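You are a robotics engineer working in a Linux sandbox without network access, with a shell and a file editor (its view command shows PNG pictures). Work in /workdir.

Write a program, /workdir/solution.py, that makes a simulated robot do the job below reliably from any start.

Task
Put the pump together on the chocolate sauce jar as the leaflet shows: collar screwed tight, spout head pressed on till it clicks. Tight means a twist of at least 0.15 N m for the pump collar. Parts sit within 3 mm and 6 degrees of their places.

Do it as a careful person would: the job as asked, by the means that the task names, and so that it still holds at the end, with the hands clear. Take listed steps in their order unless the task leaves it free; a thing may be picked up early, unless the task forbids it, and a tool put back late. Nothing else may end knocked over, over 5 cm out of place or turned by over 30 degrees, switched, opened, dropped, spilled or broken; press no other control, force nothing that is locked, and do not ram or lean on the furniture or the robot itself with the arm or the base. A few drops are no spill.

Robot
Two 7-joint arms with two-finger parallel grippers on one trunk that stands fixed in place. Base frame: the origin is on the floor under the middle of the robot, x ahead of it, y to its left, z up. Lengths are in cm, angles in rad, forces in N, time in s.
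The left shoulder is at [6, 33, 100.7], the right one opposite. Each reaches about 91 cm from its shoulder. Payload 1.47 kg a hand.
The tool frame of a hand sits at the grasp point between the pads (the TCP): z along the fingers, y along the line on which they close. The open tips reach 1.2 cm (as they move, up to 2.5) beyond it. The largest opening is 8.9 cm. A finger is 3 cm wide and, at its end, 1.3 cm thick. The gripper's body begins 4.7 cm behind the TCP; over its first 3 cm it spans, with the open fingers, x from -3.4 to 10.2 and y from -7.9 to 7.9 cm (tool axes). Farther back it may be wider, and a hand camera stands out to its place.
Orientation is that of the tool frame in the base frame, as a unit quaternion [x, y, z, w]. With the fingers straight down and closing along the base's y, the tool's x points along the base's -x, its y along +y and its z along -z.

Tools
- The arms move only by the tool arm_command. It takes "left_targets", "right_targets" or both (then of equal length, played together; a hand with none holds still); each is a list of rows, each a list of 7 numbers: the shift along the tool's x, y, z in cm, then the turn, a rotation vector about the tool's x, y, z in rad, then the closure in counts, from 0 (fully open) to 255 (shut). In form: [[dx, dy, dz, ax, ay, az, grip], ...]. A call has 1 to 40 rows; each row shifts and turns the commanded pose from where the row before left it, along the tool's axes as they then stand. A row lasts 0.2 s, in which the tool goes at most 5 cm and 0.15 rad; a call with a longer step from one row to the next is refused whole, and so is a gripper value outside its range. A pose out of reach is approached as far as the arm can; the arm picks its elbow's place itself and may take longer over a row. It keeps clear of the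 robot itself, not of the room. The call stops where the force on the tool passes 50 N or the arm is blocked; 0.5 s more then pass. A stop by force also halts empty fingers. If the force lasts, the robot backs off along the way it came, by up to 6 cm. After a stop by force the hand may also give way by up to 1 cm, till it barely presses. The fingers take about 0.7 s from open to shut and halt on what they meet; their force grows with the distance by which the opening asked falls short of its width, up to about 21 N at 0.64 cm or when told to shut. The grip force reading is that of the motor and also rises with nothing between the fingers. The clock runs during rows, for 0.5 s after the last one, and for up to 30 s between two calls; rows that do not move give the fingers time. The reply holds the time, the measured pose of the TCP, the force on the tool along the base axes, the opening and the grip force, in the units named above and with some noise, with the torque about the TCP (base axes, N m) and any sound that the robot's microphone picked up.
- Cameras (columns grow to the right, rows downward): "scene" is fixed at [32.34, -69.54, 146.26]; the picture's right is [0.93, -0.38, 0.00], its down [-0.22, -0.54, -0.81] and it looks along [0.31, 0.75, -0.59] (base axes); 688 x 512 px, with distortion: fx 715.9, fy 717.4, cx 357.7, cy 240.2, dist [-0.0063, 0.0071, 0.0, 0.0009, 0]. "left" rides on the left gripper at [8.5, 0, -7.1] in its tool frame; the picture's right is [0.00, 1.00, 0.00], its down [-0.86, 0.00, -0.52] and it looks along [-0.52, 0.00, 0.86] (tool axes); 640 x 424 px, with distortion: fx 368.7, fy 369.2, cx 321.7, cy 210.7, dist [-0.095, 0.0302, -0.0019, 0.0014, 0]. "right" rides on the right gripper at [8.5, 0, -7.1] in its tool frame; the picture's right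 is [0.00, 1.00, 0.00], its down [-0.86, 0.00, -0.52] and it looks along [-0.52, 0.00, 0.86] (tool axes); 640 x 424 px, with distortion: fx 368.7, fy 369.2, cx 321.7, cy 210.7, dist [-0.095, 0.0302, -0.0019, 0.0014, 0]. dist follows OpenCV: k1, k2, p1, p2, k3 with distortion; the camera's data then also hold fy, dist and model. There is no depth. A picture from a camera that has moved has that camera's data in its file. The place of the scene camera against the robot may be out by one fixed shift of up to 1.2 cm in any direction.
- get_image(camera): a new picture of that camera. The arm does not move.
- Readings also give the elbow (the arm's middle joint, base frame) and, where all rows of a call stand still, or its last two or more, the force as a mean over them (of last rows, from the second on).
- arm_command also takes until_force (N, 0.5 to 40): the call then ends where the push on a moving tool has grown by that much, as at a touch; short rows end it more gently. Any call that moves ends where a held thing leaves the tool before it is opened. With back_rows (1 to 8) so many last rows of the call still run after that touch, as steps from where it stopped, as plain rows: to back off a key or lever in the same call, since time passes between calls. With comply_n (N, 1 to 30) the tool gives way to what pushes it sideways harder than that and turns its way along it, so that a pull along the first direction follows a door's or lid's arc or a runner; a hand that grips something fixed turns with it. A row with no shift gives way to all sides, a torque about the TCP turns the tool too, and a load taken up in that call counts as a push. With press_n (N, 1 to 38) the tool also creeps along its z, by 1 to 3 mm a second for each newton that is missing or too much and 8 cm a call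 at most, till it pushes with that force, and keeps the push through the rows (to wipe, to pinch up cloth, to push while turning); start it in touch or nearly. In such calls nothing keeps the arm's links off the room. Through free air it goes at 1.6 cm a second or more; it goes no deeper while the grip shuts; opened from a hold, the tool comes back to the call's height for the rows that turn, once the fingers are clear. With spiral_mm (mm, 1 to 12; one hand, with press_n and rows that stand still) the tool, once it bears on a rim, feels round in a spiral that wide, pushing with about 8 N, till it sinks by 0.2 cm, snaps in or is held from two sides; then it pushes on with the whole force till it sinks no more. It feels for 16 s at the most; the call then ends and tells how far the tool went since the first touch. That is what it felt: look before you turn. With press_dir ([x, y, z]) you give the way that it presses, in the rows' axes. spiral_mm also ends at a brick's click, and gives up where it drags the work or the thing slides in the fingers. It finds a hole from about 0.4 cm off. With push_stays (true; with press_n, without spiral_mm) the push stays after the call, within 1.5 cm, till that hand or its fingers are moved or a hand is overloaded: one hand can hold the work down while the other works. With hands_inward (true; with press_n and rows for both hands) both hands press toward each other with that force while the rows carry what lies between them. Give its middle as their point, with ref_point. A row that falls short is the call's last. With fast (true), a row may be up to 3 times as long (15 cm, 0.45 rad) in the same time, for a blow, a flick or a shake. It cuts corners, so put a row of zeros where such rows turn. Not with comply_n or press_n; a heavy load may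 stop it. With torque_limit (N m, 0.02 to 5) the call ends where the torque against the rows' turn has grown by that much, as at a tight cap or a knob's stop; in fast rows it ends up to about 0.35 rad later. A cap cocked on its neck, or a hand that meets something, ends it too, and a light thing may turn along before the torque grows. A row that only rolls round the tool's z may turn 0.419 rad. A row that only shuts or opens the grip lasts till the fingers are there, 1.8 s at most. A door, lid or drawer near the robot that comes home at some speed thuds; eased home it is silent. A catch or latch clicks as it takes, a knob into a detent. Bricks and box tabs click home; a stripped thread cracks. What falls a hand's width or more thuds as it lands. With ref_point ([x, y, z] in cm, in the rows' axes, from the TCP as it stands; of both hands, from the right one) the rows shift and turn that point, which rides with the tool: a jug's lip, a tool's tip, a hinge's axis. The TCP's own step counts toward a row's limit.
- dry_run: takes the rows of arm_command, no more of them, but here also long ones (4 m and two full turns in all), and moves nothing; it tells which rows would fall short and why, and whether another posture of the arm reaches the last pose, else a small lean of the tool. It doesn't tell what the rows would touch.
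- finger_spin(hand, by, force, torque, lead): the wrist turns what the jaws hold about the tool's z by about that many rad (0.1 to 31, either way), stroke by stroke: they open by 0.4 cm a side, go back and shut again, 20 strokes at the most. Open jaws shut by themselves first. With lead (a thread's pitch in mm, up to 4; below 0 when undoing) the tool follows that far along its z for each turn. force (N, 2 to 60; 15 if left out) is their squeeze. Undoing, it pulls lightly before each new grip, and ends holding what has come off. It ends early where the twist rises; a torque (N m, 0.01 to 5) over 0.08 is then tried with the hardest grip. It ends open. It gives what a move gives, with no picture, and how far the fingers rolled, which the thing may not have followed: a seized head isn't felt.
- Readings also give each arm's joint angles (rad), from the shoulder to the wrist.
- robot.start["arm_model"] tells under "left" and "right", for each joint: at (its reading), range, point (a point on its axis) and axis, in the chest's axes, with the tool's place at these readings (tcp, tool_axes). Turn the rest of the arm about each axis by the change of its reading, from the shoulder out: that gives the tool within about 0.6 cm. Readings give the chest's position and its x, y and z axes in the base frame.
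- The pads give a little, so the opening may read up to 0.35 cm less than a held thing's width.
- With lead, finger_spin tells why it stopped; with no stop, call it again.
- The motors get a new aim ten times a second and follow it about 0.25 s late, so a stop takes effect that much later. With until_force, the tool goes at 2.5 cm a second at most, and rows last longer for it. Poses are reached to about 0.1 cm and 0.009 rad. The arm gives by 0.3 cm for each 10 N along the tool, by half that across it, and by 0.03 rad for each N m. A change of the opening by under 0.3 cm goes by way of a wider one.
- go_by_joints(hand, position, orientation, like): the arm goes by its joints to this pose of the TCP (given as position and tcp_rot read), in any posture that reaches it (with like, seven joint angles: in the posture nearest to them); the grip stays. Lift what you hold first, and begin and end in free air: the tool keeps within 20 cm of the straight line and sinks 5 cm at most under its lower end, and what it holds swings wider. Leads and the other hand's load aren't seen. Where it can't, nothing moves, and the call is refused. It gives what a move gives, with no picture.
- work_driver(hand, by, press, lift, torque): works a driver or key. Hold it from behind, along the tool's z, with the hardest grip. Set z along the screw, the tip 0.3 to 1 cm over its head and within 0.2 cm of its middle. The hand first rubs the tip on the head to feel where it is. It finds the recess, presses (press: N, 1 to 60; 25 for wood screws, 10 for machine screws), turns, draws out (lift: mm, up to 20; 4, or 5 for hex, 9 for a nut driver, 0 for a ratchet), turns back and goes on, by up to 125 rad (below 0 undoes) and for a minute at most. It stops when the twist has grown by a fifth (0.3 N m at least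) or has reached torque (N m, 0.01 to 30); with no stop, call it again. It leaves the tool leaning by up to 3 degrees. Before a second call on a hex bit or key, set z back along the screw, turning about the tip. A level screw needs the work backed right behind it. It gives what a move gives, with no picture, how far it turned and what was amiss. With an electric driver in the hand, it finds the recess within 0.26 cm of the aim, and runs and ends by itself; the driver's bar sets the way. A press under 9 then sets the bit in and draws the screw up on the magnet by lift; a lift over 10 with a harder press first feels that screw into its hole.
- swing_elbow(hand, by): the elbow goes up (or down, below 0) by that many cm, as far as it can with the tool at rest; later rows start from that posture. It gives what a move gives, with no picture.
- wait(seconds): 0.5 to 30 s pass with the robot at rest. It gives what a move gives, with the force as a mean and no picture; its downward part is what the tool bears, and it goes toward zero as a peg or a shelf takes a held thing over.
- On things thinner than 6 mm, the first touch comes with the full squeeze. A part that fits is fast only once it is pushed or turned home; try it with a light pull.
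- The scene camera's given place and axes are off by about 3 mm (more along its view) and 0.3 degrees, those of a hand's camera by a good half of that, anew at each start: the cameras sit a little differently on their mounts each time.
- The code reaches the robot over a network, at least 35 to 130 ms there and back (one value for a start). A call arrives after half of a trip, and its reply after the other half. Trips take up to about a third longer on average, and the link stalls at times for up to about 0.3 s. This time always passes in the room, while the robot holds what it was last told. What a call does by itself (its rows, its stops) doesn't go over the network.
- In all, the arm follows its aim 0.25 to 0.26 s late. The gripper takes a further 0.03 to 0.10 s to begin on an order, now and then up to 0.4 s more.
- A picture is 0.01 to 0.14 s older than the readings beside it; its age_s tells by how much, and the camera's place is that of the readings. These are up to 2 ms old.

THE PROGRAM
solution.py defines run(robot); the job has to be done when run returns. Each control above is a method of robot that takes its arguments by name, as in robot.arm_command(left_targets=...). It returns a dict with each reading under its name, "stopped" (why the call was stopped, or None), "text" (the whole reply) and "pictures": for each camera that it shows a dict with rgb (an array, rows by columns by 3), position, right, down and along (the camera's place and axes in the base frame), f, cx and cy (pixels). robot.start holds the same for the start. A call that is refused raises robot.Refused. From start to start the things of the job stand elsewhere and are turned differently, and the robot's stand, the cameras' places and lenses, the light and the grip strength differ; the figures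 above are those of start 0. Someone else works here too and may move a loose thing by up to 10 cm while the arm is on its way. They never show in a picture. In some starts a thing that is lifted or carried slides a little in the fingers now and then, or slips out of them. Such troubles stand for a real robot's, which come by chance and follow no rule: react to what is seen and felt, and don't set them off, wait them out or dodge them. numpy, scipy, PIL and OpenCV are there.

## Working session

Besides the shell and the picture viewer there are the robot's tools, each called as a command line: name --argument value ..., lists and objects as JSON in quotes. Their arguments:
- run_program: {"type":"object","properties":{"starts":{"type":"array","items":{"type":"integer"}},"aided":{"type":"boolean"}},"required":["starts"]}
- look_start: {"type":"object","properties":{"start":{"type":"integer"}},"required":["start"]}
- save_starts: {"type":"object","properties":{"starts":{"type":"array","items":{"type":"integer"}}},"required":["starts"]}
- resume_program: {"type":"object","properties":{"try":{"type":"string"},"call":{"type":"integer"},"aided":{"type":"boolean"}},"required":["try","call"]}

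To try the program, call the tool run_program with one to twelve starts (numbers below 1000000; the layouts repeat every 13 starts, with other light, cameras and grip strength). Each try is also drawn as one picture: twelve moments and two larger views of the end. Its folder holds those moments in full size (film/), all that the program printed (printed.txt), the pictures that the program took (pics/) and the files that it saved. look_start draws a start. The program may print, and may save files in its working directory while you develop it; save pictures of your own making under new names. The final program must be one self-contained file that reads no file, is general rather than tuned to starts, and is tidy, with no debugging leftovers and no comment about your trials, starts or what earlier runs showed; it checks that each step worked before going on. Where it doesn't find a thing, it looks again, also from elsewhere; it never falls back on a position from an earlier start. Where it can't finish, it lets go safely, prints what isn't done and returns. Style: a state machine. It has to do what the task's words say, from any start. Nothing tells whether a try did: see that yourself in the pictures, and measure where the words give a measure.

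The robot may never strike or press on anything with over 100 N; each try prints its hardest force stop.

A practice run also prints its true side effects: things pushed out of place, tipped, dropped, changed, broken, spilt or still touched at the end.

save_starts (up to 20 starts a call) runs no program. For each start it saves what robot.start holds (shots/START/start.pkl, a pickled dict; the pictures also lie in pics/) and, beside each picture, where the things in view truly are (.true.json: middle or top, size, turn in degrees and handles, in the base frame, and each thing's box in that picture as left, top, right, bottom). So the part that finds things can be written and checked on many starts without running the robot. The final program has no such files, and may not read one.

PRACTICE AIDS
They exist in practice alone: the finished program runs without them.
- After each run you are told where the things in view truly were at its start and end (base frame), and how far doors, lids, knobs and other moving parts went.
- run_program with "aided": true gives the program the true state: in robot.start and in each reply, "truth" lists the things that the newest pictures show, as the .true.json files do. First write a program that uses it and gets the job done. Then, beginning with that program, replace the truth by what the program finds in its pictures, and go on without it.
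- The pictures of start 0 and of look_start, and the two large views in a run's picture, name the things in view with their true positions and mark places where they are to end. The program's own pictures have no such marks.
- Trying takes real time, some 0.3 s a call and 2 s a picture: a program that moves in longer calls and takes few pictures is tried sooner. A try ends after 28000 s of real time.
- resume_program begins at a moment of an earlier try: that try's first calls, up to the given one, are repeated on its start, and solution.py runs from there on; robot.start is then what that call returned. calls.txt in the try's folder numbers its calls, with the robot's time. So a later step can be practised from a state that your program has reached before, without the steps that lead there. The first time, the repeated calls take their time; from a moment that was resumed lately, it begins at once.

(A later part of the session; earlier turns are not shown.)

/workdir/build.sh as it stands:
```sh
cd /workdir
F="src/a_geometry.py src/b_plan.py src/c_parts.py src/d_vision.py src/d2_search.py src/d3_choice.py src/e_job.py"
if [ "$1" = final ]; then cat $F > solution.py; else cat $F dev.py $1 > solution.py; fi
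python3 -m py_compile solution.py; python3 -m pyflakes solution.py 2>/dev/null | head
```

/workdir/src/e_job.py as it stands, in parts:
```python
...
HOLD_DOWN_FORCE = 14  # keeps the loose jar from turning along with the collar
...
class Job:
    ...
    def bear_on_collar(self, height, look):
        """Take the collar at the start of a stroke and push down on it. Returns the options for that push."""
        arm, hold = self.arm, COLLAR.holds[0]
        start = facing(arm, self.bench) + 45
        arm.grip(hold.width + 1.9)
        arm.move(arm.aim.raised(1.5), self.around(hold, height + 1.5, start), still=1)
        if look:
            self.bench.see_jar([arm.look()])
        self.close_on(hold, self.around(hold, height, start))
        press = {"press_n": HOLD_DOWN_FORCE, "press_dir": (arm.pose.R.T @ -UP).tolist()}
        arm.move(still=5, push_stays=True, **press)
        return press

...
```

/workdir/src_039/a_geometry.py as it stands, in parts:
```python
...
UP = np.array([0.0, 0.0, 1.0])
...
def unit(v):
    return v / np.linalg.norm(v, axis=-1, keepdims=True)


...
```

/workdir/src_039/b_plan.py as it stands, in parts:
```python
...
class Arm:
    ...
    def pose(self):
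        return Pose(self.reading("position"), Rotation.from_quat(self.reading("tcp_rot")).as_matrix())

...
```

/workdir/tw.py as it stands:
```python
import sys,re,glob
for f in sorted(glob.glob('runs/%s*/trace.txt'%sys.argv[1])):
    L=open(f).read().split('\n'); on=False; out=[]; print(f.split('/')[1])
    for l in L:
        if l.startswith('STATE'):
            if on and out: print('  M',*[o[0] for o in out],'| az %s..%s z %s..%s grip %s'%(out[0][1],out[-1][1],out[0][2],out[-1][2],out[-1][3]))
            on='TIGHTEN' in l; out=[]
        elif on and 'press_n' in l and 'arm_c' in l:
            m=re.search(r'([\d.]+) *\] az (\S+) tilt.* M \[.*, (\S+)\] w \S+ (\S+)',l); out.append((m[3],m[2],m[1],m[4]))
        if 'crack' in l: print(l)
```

```bash
cd /workdir && awk '/STATE PICK spring/{c++} c==1' runs/042_start122/trace.txt | grep -E "STATE|  >|INHAND" | head -22 | cut -c1-200; grep "STATE SCREW" runs/042_start119/trace.txt; grep -n "def facing" -A6 src/*.py; grep -n "def can_fit" -A22 src/d3_choice.py
python3 - <<'E'
s=open('/workdir/src/e_job.py').read()
s=s.replace('''        press = {"press_n": HOLD_DOWN_FORCE, "press_dir": (arm.pose.R.T @ -UP).tolist()}
''','''        inward = unit((arm.model.shoulder - arm.pose.p) * [1, 1, 0])  # an arm that bears down also shoves outwards
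        press = {"press_n": HOLD_DOWN_FORCE, "press_dir": (arm.pose.R.T @ unit(0.22 * inward - UP)).tolist()}
''')
open('/workdir/src/e_job.py','w').write(s)
E
N=$(grep "STATE SCREW" runs/042_start119/trace.txt | awk '{print $NF}'); echo '{"try":"042_start119","call":'$N',"hand":"right","state":"CHECK","until":4,"show":["Error","see_jar"],"then":""}' > resume.json; bash build.sh resume.py
```

```text
STATE PICK spring call 124
  > grasps 18 cpu 4.5
  >   l c0.0 FIT t45 h4.4 d0.0 w1.8 o2.2 az0 lean45 side0
  > see_loose spring True [59.02 26.87 74.82] ERR [ 0.02 -0.03  0.02] tilt 0/0 yaw 0/-176 cpu 0.3
STATE CARRY spring call 144
STATE ALIGN spring call 145
  #146 pic 14 left align INHAND ('spring', array([-1.64,  0.03,  1.68]), 0)
  > see_jar True [69.55 -3.99 74.82] ERR [0.05 0.01 0.07] tilt 0/0 yaw -180/-180 cpu 0.2
  #155 pic 15 right align INHAND ('spring', array([-1.67,  0.02,  1.76]), 0)
  > see_jar True [69.53 -3.97 74.82] ERR [0.03 0.03 0.07] tilt 0/0 yaw -180/-180 cpu 0.3
  #156 pic 16 left align INHAND ('spring', array([-1.67,  0.02,  1.76]), 0)
  > see_in_hand change [-0.03 -0.04  0.97] ERR [-0.04 -0.01  1.04] tilt 1/0 yaw -30/154 cpu 2.4
STATE INSERT spring call 156
  > lower False 15.36 (15.6, 14.399999999999999, np.float64(14.2)) cpu 0.0
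STATE CARRY spring call 172
STATE PUT_DOWN spring call 172
STATE SURVEY spring call 189
  > see_jar True [69.38 -3.94 74.82] ERR [-0.12  0.06  0.07] tilt 0/0 yaw -180/-180 cpu 0.3
  > see_label True 178.7 ERR [-0.12  0.06  0.07] tilt 0/0 yaw 179/-180 cpu 0.0
  > see_loose collar True [ 66.62 -25.34  74.82] ERR [-0.08  0.06  0.07] tilt 0/0 yaw 0/134 cpu 0.5
  > see_loose spout head True [ 55.84 -25.4   74.82] ERR [-0.09 -0.01  0.07] tilt 0/0 yaw 93/93 cpu 1.8
  > see_loose plunger True [62.35 10.16 74.82] ERR [-0.15  0.16  0.07] tilt 0/0 yaw 0/-180 cpu 0.9
STATE SCREW collar call 243
src/d3_choice.py:24:def facing(arm, bench):
src/d3_choice.py-25-    return heading(bench.jar.p - arm.model.shoulder)
src/d3_choice.py-26-
src/d3_choice.py-27-
src/d3_choice.py-28-def fitting_tilt(part, held):
src/d3_choice.py-29-    """The fingers' tilt when they hold the part upright."""
src/d3_choice.py-30-    x, _, z = part.right_way_up(held).axis
34:def can_fit(bench, helds, width):
35-    """For each of these poses in the tool frame, whether the hand can set the part on the pump so, and open again."""
36-    part, pump = bench.part, Obstacles(bench.floor, np.inf, cylinders_of(bench.pump))
37-    tilts = np.array([fitting_tilt(part, held) for held in helds])
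38-    tools = [bench.jar.raised(part.release) @ part.right_way_up(held).inverse() for held in helds]
39-    hands = placed(np.r_[hand_spheres(width), hand_spheres(width + 2.0)], *stacked(tools))
40-    return (tilts > 25) & (tilts < 110) & (pump.gap(hands) > 0.3)
41-
42-
43-def placements(arm, bench, held):
44-    """(Cost, turn) for the ways in which the arm can hold the part upright over the pump, the best first."""
45-    offsets = np.arange(-60, 61, 15)
46-    headings = facing(arm, bench) - held.inverse().azimuth + offsets
47-    costs = np.abs(offsets) / 150 + arm.strains(
48-        [Pose(bench.jar.p + UP * bench.part.entry, yaw(turn)) @ held.inverse() for turn in headings])
49-    if bench.part is HEAD:
50-        costs += np.abs(wrap(headings - heading(bench.jar.R[:, 0]))) / 100
51-    return [(costs[i], headings[i]) for i in costs.argsort() if np.isfinite(costs[i])]
52-
53-
54-def ways_down(part, held, width):
55-    """(Cost, tool pose) for the ways to set the part down on the origin, not upside down, the best first."""
56-    hand, ways = np.r_[hand_spheres(width), hand_spheres(width + 2.0)], []
```

resume_program --try "042_start119" --call 243 --aided true

```text
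start 119: the program ran to its end; ended at 558 s after 128 calls; force stops 0; side effects: none; picture: runs/043_start119/film.png
truly, at the start (base frame, cm): pump barrel middle [62.0, 26.6, 76.3], turned -122.0 degrees; pump spring middle [61.0, 19.5, 76.8], turned 99.0 degrees; pump plunger middle [67.5, 20.0, 79.0], turned -90.0 degrees; pump collar middle [71.9, -19.2, 76.2], turned -12.0 degrees; spout head middle [62.1, 5.5, 76.3], turned 110.0 degrees; chocolate sauce jar middle [74.5, 6.0, 81.7], turned -90.0 degrees
truly, at the end (base frame, cm): pump spring middle [57.8, 19.3, 75.7], turned 79.0 degrees; pump plunger middle [75.1, 5.8, 86.9], turned -114.0 degrees; pump collar middle [75.0, 5.8, 88.8], turned 6.0 degrees; spout head middle [62.1, 5.4, 76.3], turned 110.0 degrees; chocolate sauce jar middle [75.0, 5.8, 81.7], turned -93.0 degrees; sauce pump board middle [78.5, 6.0, 76.1], turned -90.0 degrees
che scr tig che
  > see_jar True [74.64  5.96 74.82] ERR [0.14 0.06 0.07] tilt 0/0 yaw -179/-180 cpu 0.2
  > see_jar True [74.66  5.92 74.82] ERR [0.16 0.02 0.07] tilt 0/0 yaw -179/-180 cpu 0.2
  > see_jar True [74.77  5.93 74.82] ERR [0.17 0.03 0.07] tilt 0/0 yaw -179/-180 cpu 0.2
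  > see_jar True [74.89  5.95 74.82] ERR [0.09 0.05 0.07] tilt 0/0 yaw -179/-180 cpu 0.2
  > see_jar True [74.95  5.92 74.82] ERR [0.15 0.02 0.07] tilt 0/0 yaw -179/-180 cpu 0.2
  > see_jar True [74.99  5.94 74.82] ERR [0.09 0.04 0.07] tilt 0/0 yaw -179/179 cpu 0.2
  > see_jar True [75.05  5.88 74.82] ERR [ 0.15 -0.02  0.07] tilt 0/0 yaw -179/179 cpu 0.2
  > see_jar True [75.08  5.81 74.82] ERR [0.08 0.01 0.07] tilt 0/0 yaw -179/177 cpu 0.2
```

```bash
cd /workdir && python3 tw.py 043; grep "5 {'press_n'" runs/043_start119/trace.txt | cut -c40-150 | head -14; grep "16 {'torque" runs/043_start119/trace.txt | cut -c60-170 | head -6
```

```text
043_start119
  M 0.09 0.22 0.26 0.3 0.31 0.23 | az 74.4..70.0 z 90.65..90.64 grip 27.8
 [74.59  6.06 91.47] az 74.8 tilt 44.2 F [2.2, 3.0, 12.8] M [-0.1, 0.24, 0.04] w 4.75 28.2
 [74.6   5.93 91.46] az 74.4 tilt 44.5 F [2.2, 2.5, 12.6] M [-0.1, 0.24, -0.02] w 4.75 27.8
 [74.66  6.   91.35] az 74.3 tilt 44.5 F [0.9, 4.4, 12.7] M [-0.07, 0.32, 0.0] w 4.78 27.5
 [74.7   5.93 91.33] az 74.3 tilt 44.1 F [2.1, 3.2, 12.0] M [-0.04, 0.37, 0.05] w 4.74 28.0
 [74.71  5.94 91.32] az 74.4 tilt 44.9 F [3.2, 3.7, 13.1] M [-0.05, 0.23, -0.02] w 4.76 27.2
 [74.79  5.97 91.12] az 74.6 tilt 44.7 F [-0.5, 3.2, 13.4] M [0.02, 0.2, 0.03] w 4.74 27.8
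 [74.84  6.11 90.96] az 74.3 tilt 44.9 F [3.2, 3.5, 12.5] M [-0.07, 0.34, 0.0] w 4.76 27.8
 [74.79  5.95 90.93] az 74.6 tilt 44.3 F [-0.2, 0.6, 13.5] M [-0.06, 0.33, 0.02] w 4.76 28.1
 [74.81  5.97 90.89] az 74.7 tilt 44.8 F [0.3, 2.7, 13.6] M [0.02, 0.45, 0.01] w 4.75 28.0
 [74.85  5.91 90.82] az 74.3 tilt 44.3 F [-1.1, 3.6, 13.1] M [-0.05, 0.3, 0.02] w 4.76 27.6
 [74.89  5.86 90.78] az 74.4 tilt 44.6 F [1.1, 1.6, 13.0] M [0.03, 0.45, 0.02] w 4.76 28.0
 [74.87  5.92 90.61] az 74.2 tilt 44.3 F [2.7, 0.8, 11.9] M [-0.01, 0.34, 0.02] w 4.76 27.6
 [74.92  5.9  90.63] az 74.3 tilt 44.4 F [-1.1, 1.8, 13.1] M [-0.1, 0.28, 0.02] w 4.67 28.5
} [74.99  5.91 90.65] az 74.4 tilt 45.0 F [0.4, 2.0, 14.3] M [0.07, 0.51, 0.09] w 4.76 27.6
14} [74.66  5.9  91.4 ] az -15.3 tilt 45.0 F [3.0, 0.9, 12.4] M [-0.2, 0.03, -0.01] w 4.75 28.0
14} [74.58  5.93 91.39] az -15.1 tilt 45.1 F [0.0, -0.6, 13.8] M [-0.13, 0.0, 0.02] w 4.75 27.4
14} [74.71  5.91 91.26] az -15.1 tilt 45.2 F [-1.4, -0.7, 14.0] M [-0.12, 0.06, 0.04] w 4.78 28.0
14} [74.68  5.93 91.25] az -15.3 tilt 44.9 F [0.8, -0.7, 14.4] M [-0.15, 0.04, 0.02] w 4.74 27.7
14} [74.74  5.92 91.22] az -15.2 tilt 45.7 F [3.2, 1.1, 14.1] M [0.09, 0.09, 0.02] w 4.76 27.3
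14} [74.81  5.92 91.07] az -15.1 tilt 45.4 F [2.7, 0.7, 14.4] M [0.11, 0.11, 0.01] w 4.74 28.7
```

```bash
cd /workdir && sed -i 's/unit(0.22 \* inward - UP)/unit(0.16 * inward - UP)/' src/e_job.py && cat src/d2_search.py
```

```text
# ---------------------------------------------------------------------------
# Finding things
# ---------------------------------------------------------------------------

LEVEL = np.eye(3)[:2]
MARGIN = 200


def find_jar(views):
    """The jar, from its shoulder: the widest round patch that is not wood. None if not seen."""
    fits = [Fit(None)]
    for view in views:
        patch = (view.colours["any"] > 0.5) & view.table & view.free
        depth = cv2.distanceTransform(patch.astype(np.uint8), cv2.DIST_L2, 5)
        for _ in range(2):
            _, radius, _, pixel = cv2.minMaxLoc(depth)
            if radius > 25:
                cv2.circle(depth, pixel, int(2 * radius), 0, -1)
                ray = view.ray(np.array(pixel))
                shoulder = view.camera.p + ray * view.focal[0] * JAR_RADIUS / radius / (ray @ view.camera.axis)
                rough = fit(JAR, Pose(shoulder - UP * JAR_SHOULDER), [view], shifts(0.6, *LEVEL) + shifts(2.0, ray))
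                fits.append(fit(JAR, rough.pose, views, shifts(0.6, *LEVEL, UP)))
    best = max(fits, key=lambda one: one.support)
    return best.pose if best.good else None


def find_label(views, jar):
    """The heading of the label's middle, from the steps in brightness at its ends. None if neither shows."""
    outward = circle(UP, np.radians(np.arange(360)))[0]
    wall = jar.p + JAR_RADIUS * outward + np.linspace(*LABEL_HEIGHTS, 24)[:, None, None] * UP
    score = np.zeros(360)
    for view in views:
        pixels = view.project(wall)
        seen = view.shows(pixels, view.free) & ((unit(view.camera.p - wall) * outward).sum(-1) > 0.25)
        light = sample(view.light, pixels)
        step = sum(np.roll(light, -k, 1) - np.roll(light, k, 1) for k in (1, 2, 3, 4)) / 4
        low, high = np.percentile(step * np.roll(seen, 4, 1) * np.roll(seen, -4, 1), [35, 65], axis=0)
        score += np.roll(np.maximum(low, 0), LABEL_HALF_ANGLE) + np.roll(np.maximum(-high, 0), -LABEL_HALF_ANGLE)
    near = score.argmax() + np.arange(-4, 5)
    return np.average(near, weights=score[near % 360] ** 2) if score.max() > 0.35 else None


def find_stands(view, jar, covers):
    """Cylinders for the board's wooden fittings, found by the circles of their tops."""
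    grid = jar.p + np.dstack([*np.mgrid[-15:18:0.1, -33:33:0.1], np.zeros((330, 660))])
    offsets = np.mgrid[-2:2.05:0.1, -2:2.05:0.1]
    distance, stands = np.hypot(*offsets), []
    for height, radius, bore in STANDS:
        hidden = cv2.dilate(view.silhouette(covers + [(*stand, stand[2]) for stand in stands]), disc(3))
        pixels = view.project(grid + UP * height)
        slopes = np.gradient(sample(view.light, pixels)) * view.shows(pixels, view.free & view.table & (hidden == 0))
        slopes /= np.hypot(*slopes) + 0.02
        rims = (np.abs(distance - bore) < 0.08) * np.sign(bore) - (np.abs(distance - radius) < 0.08)
        kernels = offsets / (distance + 1e-9) * rims / np.abs(rims).sum()
        score = sum(cv2.filter2D(slope, -1, kernel) for slope, kernel in zip(slopes, kernels))
        stands += [(foot, foot + UP * height, radius)
                   for foot in grid[(score > 0.55) & (score == cv2.dilate(score, disc(15)))]]
    return stands


def match(part, pose, view, evidence, centre, slack):
    """How well the part's silhouette fills a patch round that pixel, and the pose where it does so best."""
    middle = pose.apply(part.middle)
    shape = view.silhouette(part.cones_at(pose.shifted(view.at_height(centre, middle[2]) - middle)), MARGIN)
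    x, y, w, h = np.array(cv2.boundingRect(shape)) + [-6, -6, 12, 12]
    slack = min(slack, x, y, shape.shape[1] - x - w, shape.shape[0] - y - h)
    if slack < 0:
        return 0.0, pose
    inside = shape[y:y + h, x:x + w]
    around = cv2.dilate(inside, disc(5)) - inside
    kernel = (inside / inside.sum() - around / around.sum()).astype(np.float32) / 2
    scores = cv2.matchTemplate(evidence[y - slack:y + h + slack, x - slack:x + w + slack], kernel, cv2.TM_CCORR)
    _, score, _, offset = cv2.minMaxLoc(scores)
    return score, pose.shifted(view.at_height(centre + offset - slack, middle[2]) - middle)


def sightings(part, view, height, covers):
    """(Score, pose) for the ways in which the part, resting at that height, matches a patch of its colour."""
    hidden = cv2.dilate(view.silhouette(covers), disc(4))
    colour, known = view.colours[part.colour], view.free & view.table & (hidden == 0)
    evidence = np.pad((2 * colour - 1) * known, MARGIN).astype(np.float32)
    patches = cv2.morphologyEx(((colour > 0.5) & known).astype(np.uint8), cv2.MORPH_OPEN, disc(2))
    _, _, stats, centres = cv2.connectedComponentsWithStats(patches)
    rests, found = [part.resting(*rest) for rest in part.rests], []
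    for (_, _, wide, tall, area), centre in zip(stats[1:], centres[1:]):
        if 1.5 < area / view.scale(view.at_height(centre, height + 2)) ** 2 < 130:
            slack = max(wide, tall) // 2 + 4
            for rest in rests:
                ways = [match(part, Pose(UP * height, yaw(turn)) @ rest, view, evidence, centre, slack)
                        for turn in range(0, 1 if part.looks_round(rest) else 360, 12)]
                found.append(max(ways, key=lambda way: way[0]))
    return found


class Bench:
    """What is known of the things: the jar, the parts fitted to it, and where the others are."""

    def __init__(self):
        self.jar = None
        self.fitted = []
        self.places = {}
        self.stands = []
        self.in_the_way = None

    @property
    def part(self):
        """The part to be handled now."""
        return self.in_the_way or PARTS[len(self.fitted)]

    @property
    def floor(self):
        return self.jar.p[2]

    @property
    def far_edge(self):
        return self.jar.p[0] + 21

    @property
    def pump(self):
        return {JAR: self.jar, **{part: self.jar.raised(part.seat) for part in self.fitted}}

    @property
    def poses(self):
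        return {**self.pump, **self.places}

    def obstacles(self, *without):
        return Obstacles(self.floor, self.far_edge + 4, self.stands + cylinders_of(self.poses, *without))

    def alone(self, part):
        """Just this part as an obstacle, on a floor at its lowest point."""
        pose = self.places[part]
        return Obstacles(part.lowest(pose), np.inf, cylinders_of({part: pose}))

    def see_jar(self, views):
        """Bring the jar's place up to date, and tell whether enough of it was seen."""
        def fitted_near(place):
            guess = Pose([*place[:2], self.floor], self.jar.R)
            found = fit(JAR, guess, views, shifts(0.4, *LEVEL), covers=cones_of(self.poses, JAR))
            return found if sum(trace.outline.sum() for trace in found.traces) > 35 else Fit(guess)

        seen = fitted_near(self.jar.p)
        if not seen.good and (elsewhere := find_jar(views)):
            seen = fitted_near(elsewhere.p)
        if seen.good:
            self.jar = seen.pose
        return seen.good

    def see_label(self, views):
        label = find_label(views, self.jar)
        if label is not None:
            self.jar = Pose(self.jar.p, yaw(label))
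        return label is not None

    def see_stands(self, views):
        for view in views:
            found = find_stands(view, self.jar, cones_of(self.poses))
            self.stands = found + [stand for stand in self.stands
                                   if all(np.linalg.norm(stand[0] - new[0]) > 2.5 for new in found)]

    def see_loose(self, part, views):
        """Bring a loose part's place up to date, and tell whether it was seen."""
        expected = [self.places.pop(part)] if part in self.places else []
        covers = cones_of(self.poses)
        found = sorted((way for view in views for way in sightings(part, view, self.floor, covers)),
                       key=lambda way: -way[0])
        guesses = expected + [pose for score, pose in found if score > 0.3 and pose.p[0] < self.far_edge + 4][:10]
        if not guesses:
            return False
        if part is COLLAR:  # on its side, only the bore tells which end is which
            guesses += [part.end_for_end(guess) for guess in guesses if not part.looks_round(guess)]

        def fitted_near(guess, *freedoms):
            spin = [] if part.looks_round(guess) else turns(6, UP)
            if part is HEAD and abs(guess.axis[2]) < 0.5 and not freedoms:
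                spin += turns(25 if guess.R[2, 0] > 0.5 else 2, guess.axis)
            return fit(part, guess, views, [*shifts(0.4, *LEVEL), *spin, *freedoms], guess.apply(part.middle), covers)

        fits = [fitted_near(guess) for guess in guesses]
        best = max(fits, key=lambda one: one.quality + one.good + 0.1 * bool(expected and one is fits[0]))
        if not best.good and len(views) > 1:
            askew = fitted_near(best.pose, *shifts(0.7, UP), *turns(8, *LEVEL)[:2 if part is HEAD else 0])
            best = askew if askew.support > 0.7 else best
        if best.good:
            self.places[part] = best.pose
        return best.good

    def see_on_pump(self, part, view):
        """The part's pose if it stands on the pump, fitted or not; else None."""
        covers = cones_of(self.poses, part)
        freedoms = shifts(0.4, UP) + shifts(0.15, *(LEVEL if view.camera.axis[2] < -0.9 else [view.camera.R[:, 0]]))
        if part is HEAD:
            freedoms += turns(10, UP)
        fits = [fit(part, Pose(self.jar.p + UP * height, yaw(turn)), [view], freedoms, covers=covers)
                for height in (part.seat, part.seat + 0.9) for turn in range(0, 360, 20 if part is HEAD else 360)]
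        best = max(fits, key=lambda one: one.quality if part is HEAD else one.support)
        if not best.good and part in (COLLAR, HEAD):
            perched = [fit(part, Pose(self.jar.p + UP * height, yaw(turn)), [view],
                           shifts(0.4, *LEVEL, UP) + turns(12, *LEVEL, UP), covers=covers)
                       for height in (part.entry - 0.3, part.seat + 2)
                       for turn in range(0, 360, 30 if part is HEAD else 360)]
            best = max(perched, key=lambda one: one.quality)
        return best.pose if best.good and best.pose.p[2] > self.floor + part.seat - 0.6 else None

    def see_spring_in_barrel(self, view):
        """The spring's pose if its coils streak the far wall of the bore, which is otherwise smooth; else None."""
        away = heading(self.jar.p - view.camera.p)
        outward = circle(UP, np.radians(away + np.arange(-60, 61, 5)))[0]
        wall = self.jar.p + BORE_RADIUS * outward + (SPRING.seat + np.linspace(2.0, 4.2, 23))[:, None, None] * UP
        streaks = np.abs(view.light - cv2.GaussianBlur(view.light, (0, 0), 1.5))
        return self.jar.raised(SPRING.seat) if np.percentile(sample(streaks, view.project(wall)), 80) > 0.032 else None

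    def see_rod_tip(self, views):
        guess = self.poses[PLUNGER]
        seen = fit(PLUNGER, guess, views, shifts(0.2, *LEVEL, UP) + turns(1.5, *LEVEL),
                   guess.apply(PLUNGER.middle), cones_of(self.poses, PLUNGER))
        return (seen.pose if seen.good else guess).apply(UP * PLUNGER.length)

    def see_in_hand(self, arm, views):
        """The held part in the tool frame, or None. The pictures count the more, the more it has slid."""
        tool, part = arm.pose, arm.load.part
        before, (x, y, z), pads = tool @ arm.load.held, tool.R.T, tool.apply(UP)

        def fitted_near(guess, spread):
            freedoms = shifts(0.25 * spread, x, z) + shifts(0.06, y) + turns(3.5 * spread, y)
            return fit(part, guess, views, freedoms + (turns(4, UP) if part is HEAD else []),
                       pads, cones_of(self.poses, part))

        best = fitted_near(before, 1)
        if best.support < 0.68:
            slid = [fitted_near(before.turned(rotation(y * np.radians(swing)), pads).shifted(x * across + z * out), 2)
                    for swing in range(-30, 31, 15) for across in (-1.2, 0, 1.2) for out in (0, 1.3)]
            best = fitted_near(max([best, *slid], key=lambda one: one.quality).pose, 1)
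        slide = np.linalg.norm(best.pose.p - before.p)
        return tool.inverse() @ before.towards(best.pose, slide ** 2 / (slide ** 2 + 0.2 ** 2)) if best.good else None
```

```bash
cd /workdir && cat src/d_vision.py && sed -n 1,27p src/d3_choice.py && sed -n 54,175p src/d3_choice.py
```

```text
# ---------------------------------------------------------------------------
# Pictures, and fitting the things' shapes to the edges in them
# ---------------------------------------------------------------------------

CAMERA_PLACE = np.array([8.5, 0.0, -7.1])
CAMERA_LOOK = unit(np.array([-0.52, 0.0, 0.86]))
MOUNT_SPREAD = np.array([0.15, 0.15, 0.25, 0.003, 0.003, 0.003])
TRIALS = np.random.default_rng(0).normal(size=(900, 6)) * np.linspace(0, 1.3, 900)[:, None] ** 0.3


def ramp(x, low, high):
    return np.clip((x - low) / (high - low), 0.0, 1.0)


def disc(radius):
    return cv2.getStructuringElement(cv2.MORPH_ELLIPSE, (2 * int(radius) + 1,) * 2)


def circle(axis, angles):
    """Unit vectors across the axis at these angles, and the directions in which they turn."""
    u = unit(np.cross([0.0, 1.0, 1e-3], axis))
    v = np.cross(axis, u)
    cos, sin = np.cos(angles)[:, None], np.sin(angles)[:, None]
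    return cos * u + sin * v, cos * v - sin * u


def within(cones, points):
    inside = np.zeros(points.shape[:-1], bool)
    for foot, top, r0, r1 in cones:
        offset, length = points - foot, np.linalg.norm(top - foot)
        height = offset @ ((top - foot) / length)
        radius = r0 + (r1 - r0) * height / length - 0.03
        inside |= (height > 0) & (height < length) & ((offset ** 2).sum(-1) - height ** 2 < radius ** 2)
    return inside


def sample(image, pixels):
    return cv2.remap(image, pixels.astype(np.float32), None, cv2.INTER_LINEAR, borderMode=cv2.BORDER_REPLICATE)


class View:
    """A hand camera's picture, its colours judged against the wood of the board."""

    def __init__(self, arm, picture):
        self.arm = arm
        self.given = Pose(picture["position"], np.c_[picture["right"], picture["down"], picture["along"]])
        self.focal = np.array([picture["f"], picture["fy"]])
        self.centre = np.array([picture["cx"], picture["cy"]])
        self.dist = np.array(picture["dist"], float)

        rgb = cv2.GaussianBlur(picture["rgb"].astype(np.float32), (0, 0), 0.8)
        r, g, b = np.log(rgb + 4).transpose(2, 0, 1)
        wood = (np.abs(r - g - 0.3) < 0.2) & (np.abs(b - g + 0.5) < 0.25) & (g > 4.1)
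        warm, cool, light = (c - np.median(c[wood] if wood.any() else c) for c in (r - g, b - g, g))
        self.image = np.dstack([rgb / np.exp(np.median(g - light)), np.clip(warm, -0.25, 0.0) * 1.2])
        self.light = light
        pale, red = ramp(cool, 0.08, 0.22), ramp(warm + cool / 2, 0.3, 0.5)
        other = np.maximum(pale, ramp(-light, 0.65, 0.95))
        self.colours = {
            "any": np.maximum(other, red),
            "white": pale * ramp(light, -0.6, -0.1) * (1 - red),
            "dark": ramp(-warm, 0.05, 0.19) * ramp(-light, 0.0, 0.35),
            "metal": cv2.morphologyEx(ramp(cool, 0.05, 0.16) * (1 - red), cv2.MORPH_CLOSE, disc(4)),
            "red": red}
        self.carried = {one.load.part: one.pose @ one.load.held for one in (arm, arm.other) if one.load}
        self.past_hands = self.without_hands()
        self.free = self.past_hands & (cv2.dilate(self.silhouette(cones_of(self.carried)), disc(3)) == 0)
        self.table = self.table_top()

    @property
    def camera(self):
        error = self.arm.mount_error
        return self.given @ Pose(error[:3], rotation(error[3:]))

    def project(self, points):
        camera = self.camera
        local = (points - camera.p) @ camera.R
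        x, y = np.moveaxis(np.clip(local[..., :2] / np.maximum(local[..., 2:], 0.5), -2, 2), -1, 0)
        k1, k2, p1, p2, k3 = self.dist
        r2 = x * x + y * y
        radial = 1 + r2 * (k1 + r2 * (k2 + r2 * k3))
        return np.stack([x * radial + 2 * p1 * x * y + p2 * (r2 + 2 * x * x),
                         y * radial + 2 * p2 * x * y + p1 * (r2 + 2 * y * y)], -1) * self.focal + self.centre

    def ray(self, pixel):
        plain = cv2.undistortPoints(((pixel - self.centre) / self.focal).reshape(1, 1, 2), np.eye(3), self.dist)
        return self.camera.R @ unit(np.append(plain, 1.0))

    def at_height(self, pixel, height):
        ray = self.ray(pixel)
        return self.camera.p + ray * (height - self.camera.p[2]) / min(ray[2], -0.05)

    def scale(self, point):
        """Pixels to the cm at that point."""
        return self.focal[0] / max((point - self.camera.p) @ self.camera.axis, 3.0)

    def shows(self, pixels, mask):
        height, width = mask.shape
        x, y = np.moveaxis(np.round(pixels).astype(int), -1, 0)
        inside = (x >= 0) & (x < width) & (y >= 0) & (y < height)
        return inside & (mask[y.clip(0, height - 1), x.clip(0, width - 1)] > 0)

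    def silhouette(self, cones, margin=0):
        mask = np.zeros(np.add(self.light.shape, 2 * margin), np.uint8)
        for foot, top, r0, r1 in cones:
            across, _ = circle(unit(top - foot), np.linspace(0, 2 * np.pi, 32))
            corners = np.round((self.project(np.r_[foot + r0 * across, top + r1 * across]) + margin) * 8)
            cv2.fillConvexPoly(mask, cv2.convexHull(corners.astype(np.int32)), 1, shift=3)
        return mask

    def without_hands(self):
        mask = np.ones(self.light.shape, np.uint8)
        for arm in (self.arm, self.arm.other):
            for foot, top, half in hand_boxes(arm.opening):
                corners = arm.pose.apply([end + half * np.array(signs) for end in (foot, top)
                                          for signs in itertools.product((-1, 1), repeat=3)])
                if ((corners - self.given.p) @ self.given.axis).min() > 1.5:
                    cv2.fillConvexPoly(mask, cv2.convexHull(self.project(corners).astype(np.int32)), 0)
        return cv2.erode(mask, disc(3), borderValue=0) > 0

    def table_top(self):
        count, labels, stats, _ = cv2.connectedComponentsWithStats((self.colours["any"] < 0.3).astype(np.uint8))
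        mask = np.zeros(labels.shape, np.uint8)
        if count > 1:
            areas = stats[1:, cv2.CC_STAT_AREA]
            wood = np.isin(labels, 1 + np.flatnonzero(areas > areas.max() / 5))
            cv2.fillConvexPoly(mask, cv2.convexHull(cv2.findNonZero(wood.astype(np.uint8))), 1)
        return cv2.erode(mask, disc(3)) > 0


def contour(thing, eye, spacing):
    """Points on the thing's rims and side lines as seen from eye, each with the line's direction."""
    rims = {(0.0, 0.0, height, radius): UP for height, radius in thing.bores}
    points, directions = [], []
    for foot, top, r0, r1 in thing.cones:
        axis, length = unit(top - foot), np.linalg.norm(top - foot)
        rims.update({(*foot, r0): axis, (*top, r1): axis})
        (u,), (v,) = circle(axis, np.zeros(1))
        x, y, z = (eye - foot) @ u, (eye - foot) @ v, (eye - foot) @ axis
        grazing = (r0 + (r1 - r0) * z / length) / (np.hypot(x, y) + 1e-9)
        if abs(grazing) < 1:
            for across in circle(axis, np.arctan2(y, x) + np.arccos(grazing) * np.array([-1, 1]))[0]:
                a, b = foot + r0 * across, top + r1 * across
                line = np.linspace(a, b, 2 + int(length / spacing))[1:-1]
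                points.append(line)
                directions.append(np.broadcast_to(unit(b - a), line.shape))
    for (*centre, radius), axis in rims.items():
        across, along = circle(axis, np.arange(0, 2 * np.pi, spacing / radius))
        points.append(centre + radius * across)
        directions.append(along)
    return np.concatenate(points), np.concatenate(directions)


class Trace:
    """A thing's visible edges in one view, and how much the picture is an edge to either side."""

    def __init__(self, view, thing, pose, covers, reach):
        self.view, self.reach = view, reach
        self.free = view.past_hands if thing in view.carried else view.free
        eye, cones = view.camera.p, thing.cones_at(pose)
        spacing = np.clip(3 / view.scale(pose.apply(thing.middle)), 0.08, 0.25)
        local, directions = contour(thing, pose.inverse().apply(eye), spacing)
        points = pose.apply(local)
        pixels = view.project(points)
        along = (view.project(pose.apply(local + 0.01 * spacing * directions)) - pixels) * 100
        normals = unit(along + 1e-9) @ [[0, 1], [-1, 0]]
        evenly = np.diff(np.cumsum(np.linalg.norm(along, axis=1)) // 3.5, prepend=0) > 0
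        keep = np.flatnonzero(evenly & view.shows(pixels, self.free))
        steps = np.geomspace(0.7, 16, 36)[:, None] - 0.6
        sight = points[keep, None] + unit(eye - points[keep])[:, None] * steps
        keep = keep[~within([*cones, *covers], sight).any(1)]
        self.points, self.pixels, self.normals = local[keep], pixels[keep], normals[keep]

        shape = view.silhouette(cones)
        ahead, behind = (view.shows(self.pixels + side * self.normals, shape) for side in (2.5, -2.5))
        self.normals[ahead & ~behind] *= -1
        self.outline = ahead != behind
        self.strength = self.edge_strength(thing.colour) if len(keep) else np.zeros((0, 2 * reach + 1))

    def edge_strength(self, colour):
        view, width = self.view, 2 * self.reach + 1
        offsets = np.arange(-self.reach - 4, self.reach + 5)[:, None]
        pixels = self.pixels[:, None] + self.normals[:, None] * offsets
        image, own = sample(view.image, pixels), sample(view.colours[colour], pixels)
        slope = np.linalg.norm(image[:, 5:5 + width] - image[:, 3:3 + width], axis=-1)
        leaving = sum(own[:, 4 - k:4 - k + width] - own[:, 4 + k:4 + k + width] for k in (2, 3, 4)) / 3
        slope *= np.where(self.outline[:, None], 0.12 + np.maximum(leaving, 0), 0.0 if colour == "metal" else 0.5)
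        return slope / (slope + 0.12) * view.shows(pixels[:, 4:-4], self.free)

    def offsets(self, pose):
        """How far out along their normals the edges lie with the thing at this pose."""
        return ((self.view.project(pose.apply(self.points)) - self.pixels) * self.normals).sum(1)

    def peaks(self):
        """The offset of the nearest clear edge in the picture for each edge point, and its strength."""
        rows = np.arange(len(self.points))
        nearness = np.exp(-(np.arange(1 - self.reach, self.reach) / 3.0) ** 2)
        inner = self.strength[:, 1:-1]
        crest = (inner >= self.strength[:, :-2]) & (inner > self.strength[:, 2:])
        best = (inner * crest * nearness).argmax(1) + 1
        before, at, after = (self.strength[rows, best + k] for k in (-1, 0, 1))
        fraction = np.clip((after - before) / (2 * (2 * at - before - after) + 1e-9), -0.5, 0.5)
        return best - self.reach + fraction, at * crest[rows, best - 1]


@dataclass
class Fit:
    pose: Pose
    support: float = 0.0  # the share of the outline that lies on an edge in the pictures
    detail: float = 0.0  # the same for the edges inside the outline
    good: bool = False
    traces: list = field(default_factory=list)

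    @property
    def quality(self):
        return self.support + self.detail / 2


def shifts(spread, *directions):
    return [np.r_[spread * np.asarray(direction), 0, 0, 0] for direction in directions]


def turns(degrees, *axes):
    return [np.r_[0, 0, 0, np.radians(degrees) * np.asarray(axis)] for axis in axes]


def fit(thing, guess, views, freedoms, pivot=None, covers=()):
    """The pose near guess at which the thing's edges lie best on those in the views.

    Each freedom is a shift and a turn about the pivot, as large as the guess may be off.
    Cones in covers may hide the thing. The search narrows until it is within a pixel or two,
    and least squares take it from there.
    """
    freedoms, count = np.array(freedoms), len(freedoms)
    pivot = guess.p if pivot is None else pivot

    def place(x):
        move = x @ freedoms
        return guess.turned(rotation(move[3:]), pivot).shifted(move[:3])

    def traced(x, reach):
        traces = [Trace(view, thing, place(x), covers, reach) for view in views]
        slopes = [np.concatenate([t.offsets(place(x + 1e-3 * e)) for t in traces]) * 1e3 for e in np.eye(count)]
        return traces, np.array(slopes).T

    x, span = np.zeros(count), 24.0
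    while span > 1:
        reach = int(2.2 * span) + 2
        traces, J = traced(x, reach)
        if len(J) < 12:
            return Fit(guess)
        span = min(span, 1.5 * np.sqrt((J ** 2).sum(1).mean()))
        spread = np.linalg.cholesky(np.linalg.inv(np.eye(count) + J.T @ J / len(J) / span ** 2))
        trials = TRIALS[:, :count] @ spread.T
        strength = cv2.GaussianBlur(np.concatenate([t.strength for t in traces]), (0, 1), span / 4, sigmaY=1)
        columns = np.clip(np.round(trials @ J.T).astype(int) + reach, 0, 2 * reach)
        votes = strength[np.arange(len(J)), columns].mean(1)
        x = x + trials[(30 * votes / (votes.max() + 1e-9) - ((x + trials) ** 2).sum(1) / 2).argmax()]
        span /= 2.2
    for _ in range(3):
        traces, J = traced(x, 4)
        if len(J) < 12:
            return Fit(guess)
        found, strength = np.concatenate([t.peaks() for t in traces], 1)
        step = np.zeros(count)
        for _ in range(6):
            weight = strength / (1 + (found - J @ step) ** 2) ** 2 * 400 / max(len(J), 100)
            step = np.linalg.solve(J.T @ (J * weight[:, None]) + np.eye(count), J.T @ (found * weight) - x)
        x = x + step
    outline = np.concatenate([t.outline for t in traces])
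    on_edge = (np.abs(found - J @ step) < 1.6) & (strength > 0.2)
    support, detail = (on_edge[kind].sum() / max(kind.sum(), 12) for kind in (outline, ~outline))
    return Fit(place(x), support, detail, support + max(0, detail - 0.7) / 2 > thing.least_support, traces)


def calibrate(pose, fits, arms):
    """Settle how each camera sits on its mount, from one still thing fitted view by view."""
    traces = [trace for one in fits for trace in one.traces]
    peaks = [trace.peaks() for trace in traces]

    def misfit(x):
        for arm, error in zip(arms, x[3:].reshape(-1, 6)):
            arm.mount_error = error * MOUNT_SPREAD
        errors = [(trace.offsets(pose.shifted(x[:3])) - found) * strength * (np.abs(found) < 1.5) / 3
                  for trace, (found, strength) in zip(traces, peaks)]
        return np.concatenate(errors + [x[3:]])

    best = least_squares(misfit, np.zeros(3 + 6 * len(arms))).x
    misfit(best)
    return pose.shifted(best[:3])


# ---------------------------------------------------------------------------
# Choosing how to take, fit and set down the part whose turn it is
# ---------------------------------------------------------------------------

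HOLD_AXES = np.array([tool_axes(azimuth, tilt) for tilt in range(-180, 180, 15) for azimuth in range(0, 360, 10)])
DETOUR_COST = 2.0


@dataclass
class Grasp:
    cost: float
    held: Pose  # the part in the tool frame
    width: float
    opening: float
    fits: bool  # whether the part can go on the pump in this grasp
    arm: Arm = None

    def tool(self, part_pose):
        return part_pose @ self.held.inverse()


def facing(arm, bench):
    return heading(bench.jar.p - arm.model.shoulder)


def ways_down(part, held, width):
    """(Cost, tool pose) for the ways to set the part down on the origin, not upside down, the best first."""
    hand, ways = np.r_[hand_spheres(width), hand_spheres(width + 2.0)], []
    for tilt in range(-40, 61, 5):
        tool = Pose(np.zeros(3), tool_axes(0, tilt))
        pose = tool @ held
        fall = max(0.0, part.lowest(pose) + 0.1 - (tool.apply(hand[:, :3])[:, 2] - hand[:, 3]).min())
        lean = np.degrees(np.arccos(np.clip(pose.axis[2], -1, 1)))
        askew = min(abs(lean - tip) for tip, _ in part.rests if tip < 120)
        middle = pose.apply(part.middle)
        ways.append((askew / 15 + 2 * fall + max(0.0, middle[2] - part.lowest(pose) - max(part.length / 2, 2.5)),
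                     tool.shifted([*-middle[:2], fall - part.lowest(pose)])))
    return sorted(ways, key=lambda way: way[0])


def set_downs(arm, bench):
    """Tool poses that leave the arm's load on a free spot of the board, the best first."""
    load = arm.load
    costs, tools = zip(*((cost, Pose(bench.jar.p + [x, arm.side * y, 0], yaw(turn)) @ tool)
                         for cost, tool in ways_down(load.part, load.held, load.width)[:3]
                         for x in (-9, -5, -1) for y in (-13, 13, 17, 21, 25) for turn in range(0, 360, 30)))
    spheres = np.r_[hand_spheres(load.width + 2.0), load.part.spheres(load.held)]
    gap = bench.obstacles().gap_to_things(placed(spheres, *stacked(tools)))
    costs = costs + arm.strains(tools) + np.where(gap > 0.8, np.maximum(0, 6 - gap) / 2, np.inf)
    return [tools[i] for i in costs.argsort() if np.isfinite(costs[i])]


def clear_grasps(bench):
    """The grasps for which the hand can come down on the part where it is: the best for each turn of the hand."""
    part, pose = bench.part, bench.places[bench.part]
    others, itself = bench.obstacles(part), bench.alone(part)
    R = pose.R @ HOLD_AXES
    R = R[(R[:, 2, 2] < -0.45) & (np.abs(R[:, 2, 1]) < 0.45)]
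    rise = unit(UP - R[:, :, 1] * R[:, 2:, 1])
    tilts = np.array([fitting_tilt(part, Pose(pose.p, axes.T @ pose.R)) for axes in R])
    slant = np.minimum(np.abs(tilts - part.tilt) / 45, 1.5) + 3 * np.abs(R[:, 2, 1])
    least, best = np.full(len(R), np.inf), {}
    for short, slack, hold in itertools.product((0.0, 1.3, 2.6), (2.2, 1.1), part.holds):
        shut, opened = hand_spheres(hold.width + 0.5), hand_spheres(hold.width + slack)
        p = pose.apply(UP * hold.height) - R[:, :, 2] * short
        sunk = np.clip(hold.width / 7, 0.2, 0.5) - itself.gap_to_floor(placed(np.r_[shut, opened], p, R))
        p += rise * np.maximum(sunk, 0)[:, None] / rise[:, 2:]
        x, _, z = np.einsum("nmi,nij->jnm", pose.apply(part.line_of(hold)) - p[:, None], R)
        bite = np.minimum(1.5 - np.abs(x), tip_reach(hold.width) - z).max(1)
        costs = slant + hold.cost + short / 3 + (2.2 - slack) / 2 + 2 * np.maximum(0, 1.0 - bite)
        helds = [Pose(*tool).inverse() @ pose for tool in zip(p, R)]
        fits = can_fit(bench, helds, hold.width)
        costs += DETOUR_COST * ~fits
        worth = np.flatnonzero((bite > 0.35) & (costs < least))
        way = np.concatenate([placed(hand, (p + rise * up)[worth], R[worth])
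                              for hand, up in [(shut, 0), *((opened, up) for up in (0, 1, 2, 4, 7, 10))]], 1)
        for i, gap, own_gap in zip(worth, others.gap_to_things(way), itself.gap_to_things(way)):
            cost = costs[i] + max(0, 1.8 - gap)
            if gap > 0.25 and own_gap > 0.1 and cost < least[i]:
                least[i] = cost
                best[i] = Grasp(cost, helds[i], hold.width, hold.width + slack, fits[i])
    return list(best.values())


def best_grasps(arms, bench, failures):
    """The grasps in which an arm can take the part and then fit it, or else set it down better, the best first."""
    part, pose = bench.part, bench.places[bench.part]
    options = clear_grasps(bench)
    tools = [option.tool(pose) for option in options]
    grasps = [replace(option, arm=arm, cost=option.cost + strain + max(0, 12 - arm.side * pose.p[1]) / 40
                      + 2 * sum(tool.is_near(failure, 3, 35) for failure in failures))
              for arm in (arms if options else ()) for option, tool, strain in zip(options, tools, arm.strains(tools))
              if np.isfinite(strain)]
    best = []
    for grasp in sorted(grasps, key=lambda grasp: grasp.cost):
        if len(best) >= 8 and grasp.cost > best[7].cost:
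            break
        held = part.right_way_up(grasp.held)
        ways = placements(grasp.arm, bench, held) if grasp.fits else ways_down(part, held, grasp.width)
        if ways and (grasp.fits or ways[0][0] < 3):
            grasp.cost += ways[0][0]
            best = sorted([*best, grasp], key=lambda grasp: grasp.cost)
    return best


def touching_tools(bench, count=20000):
    """A sample of poses (p, R) at which the shut finger tips skim the board and meet the part but nothing else."""
    part, pose, hand = bench.part, bench.places[bench.part], hand_spheres(0.0)
    draw = np.random.default_rng(0).uniform
    angles = draw([-180, -55, -35], [180, 40, 35], (count, 3))
    R = Rotation.from_euler("ZYX", angles, degrees=True).as_matrix() @ tool_axes(0, 0)
    p = pose.apply(part.middle * draw(0.2, 1.8, (count, 1))) + draw(-2, 2, (count, 3)) - 2 * R[:, :, 2]
    p[:, 2] += 0.25 - bench.obstacles().gap_to_floor(placed(hand, p, R))
    hands = placed(hand, p, R)
    keep = (bench.obstacles(part).gap_to_things(hands) > 0.25) & (bench.alone(part).gap_to_things(hands) < -0.45)
    return p[keep], R[keep]


def best_nudges(arms, bench):
    """(Arm, start, end) for strokes of the shut finger tips that shove the part to more room, the best first."""
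    part, pose, hand = bench.part, bench.places[bench.part], hand_spheres(0.0)
    others, middle = bench.obstacles(part), pose.apply(part.middle)
    tools, strokes = list(zip(*touching_tools(bench)))[:90], []
    for way in circle(UP, np.radians(np.arange(0, 360, 15)))[0]:
        shoves = np.linspace(0, 6, 9)[:, None] * way
        room = others.gap_to_things(np.array([part.spheres(pose.shifted(shove)) for shove in shoves]))
        x, y, _ = (middle + shoves - bench.jar.p).T
        worth = (np.minimum(others.gap_to_things(np.c_[middle + shoves, np.zeros(9)][:, None]), 8)
                 - np.maximum(0, x) / 2 - 2 * np.maximum(0, -11 - x) - np.maximum(0, np.abs(y) - 27))
        gains = np.where(np.minimum.accumulate(room) > min(room[0], 0) - 0.3, worth - worth[0], 0)
        for p, R in tools if gains.max() > 1 else ():
            line = p + np.arange(-12, 7, 0.75)[:, None] * way
            hands = placed(hand, line, np.broadcast_to(R, (len(line), 3, 3)))
            first = max(0, (bench.alone(part).gap_to_things(hands) < 0).argmax() - 2)
            gaps = np.minimum.accumulate(others.gap_to_things(hands[first:first + 11]))[2:]
            gain = np.where(gaps > 0.25, gains - np.maximum(0, 1.2 - gaps), 0)
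            off_middle = abs(np.cross(way, p + 2 * R[:, 2] - middle)[2]) / part.length
            if gain.max() > 0.5:
                last = first + 2 + gain.argmax()
                strokes.append((4 * off_middle - gain.max(), Pose(line[first], R), Pose(line[last], R)))
    nudges = [(cost + strain, arm, start, end) for arm in (arms if strokes else ())
              for (cost, start, end), strain in zip(strokes, arm.strains([start for _, start, _ in strokes]))
              if np.isfinite(strain)]
    return [nudge[1:] for nudge in sorted(nudges, key=lambda nudge: nudge[0])]
```

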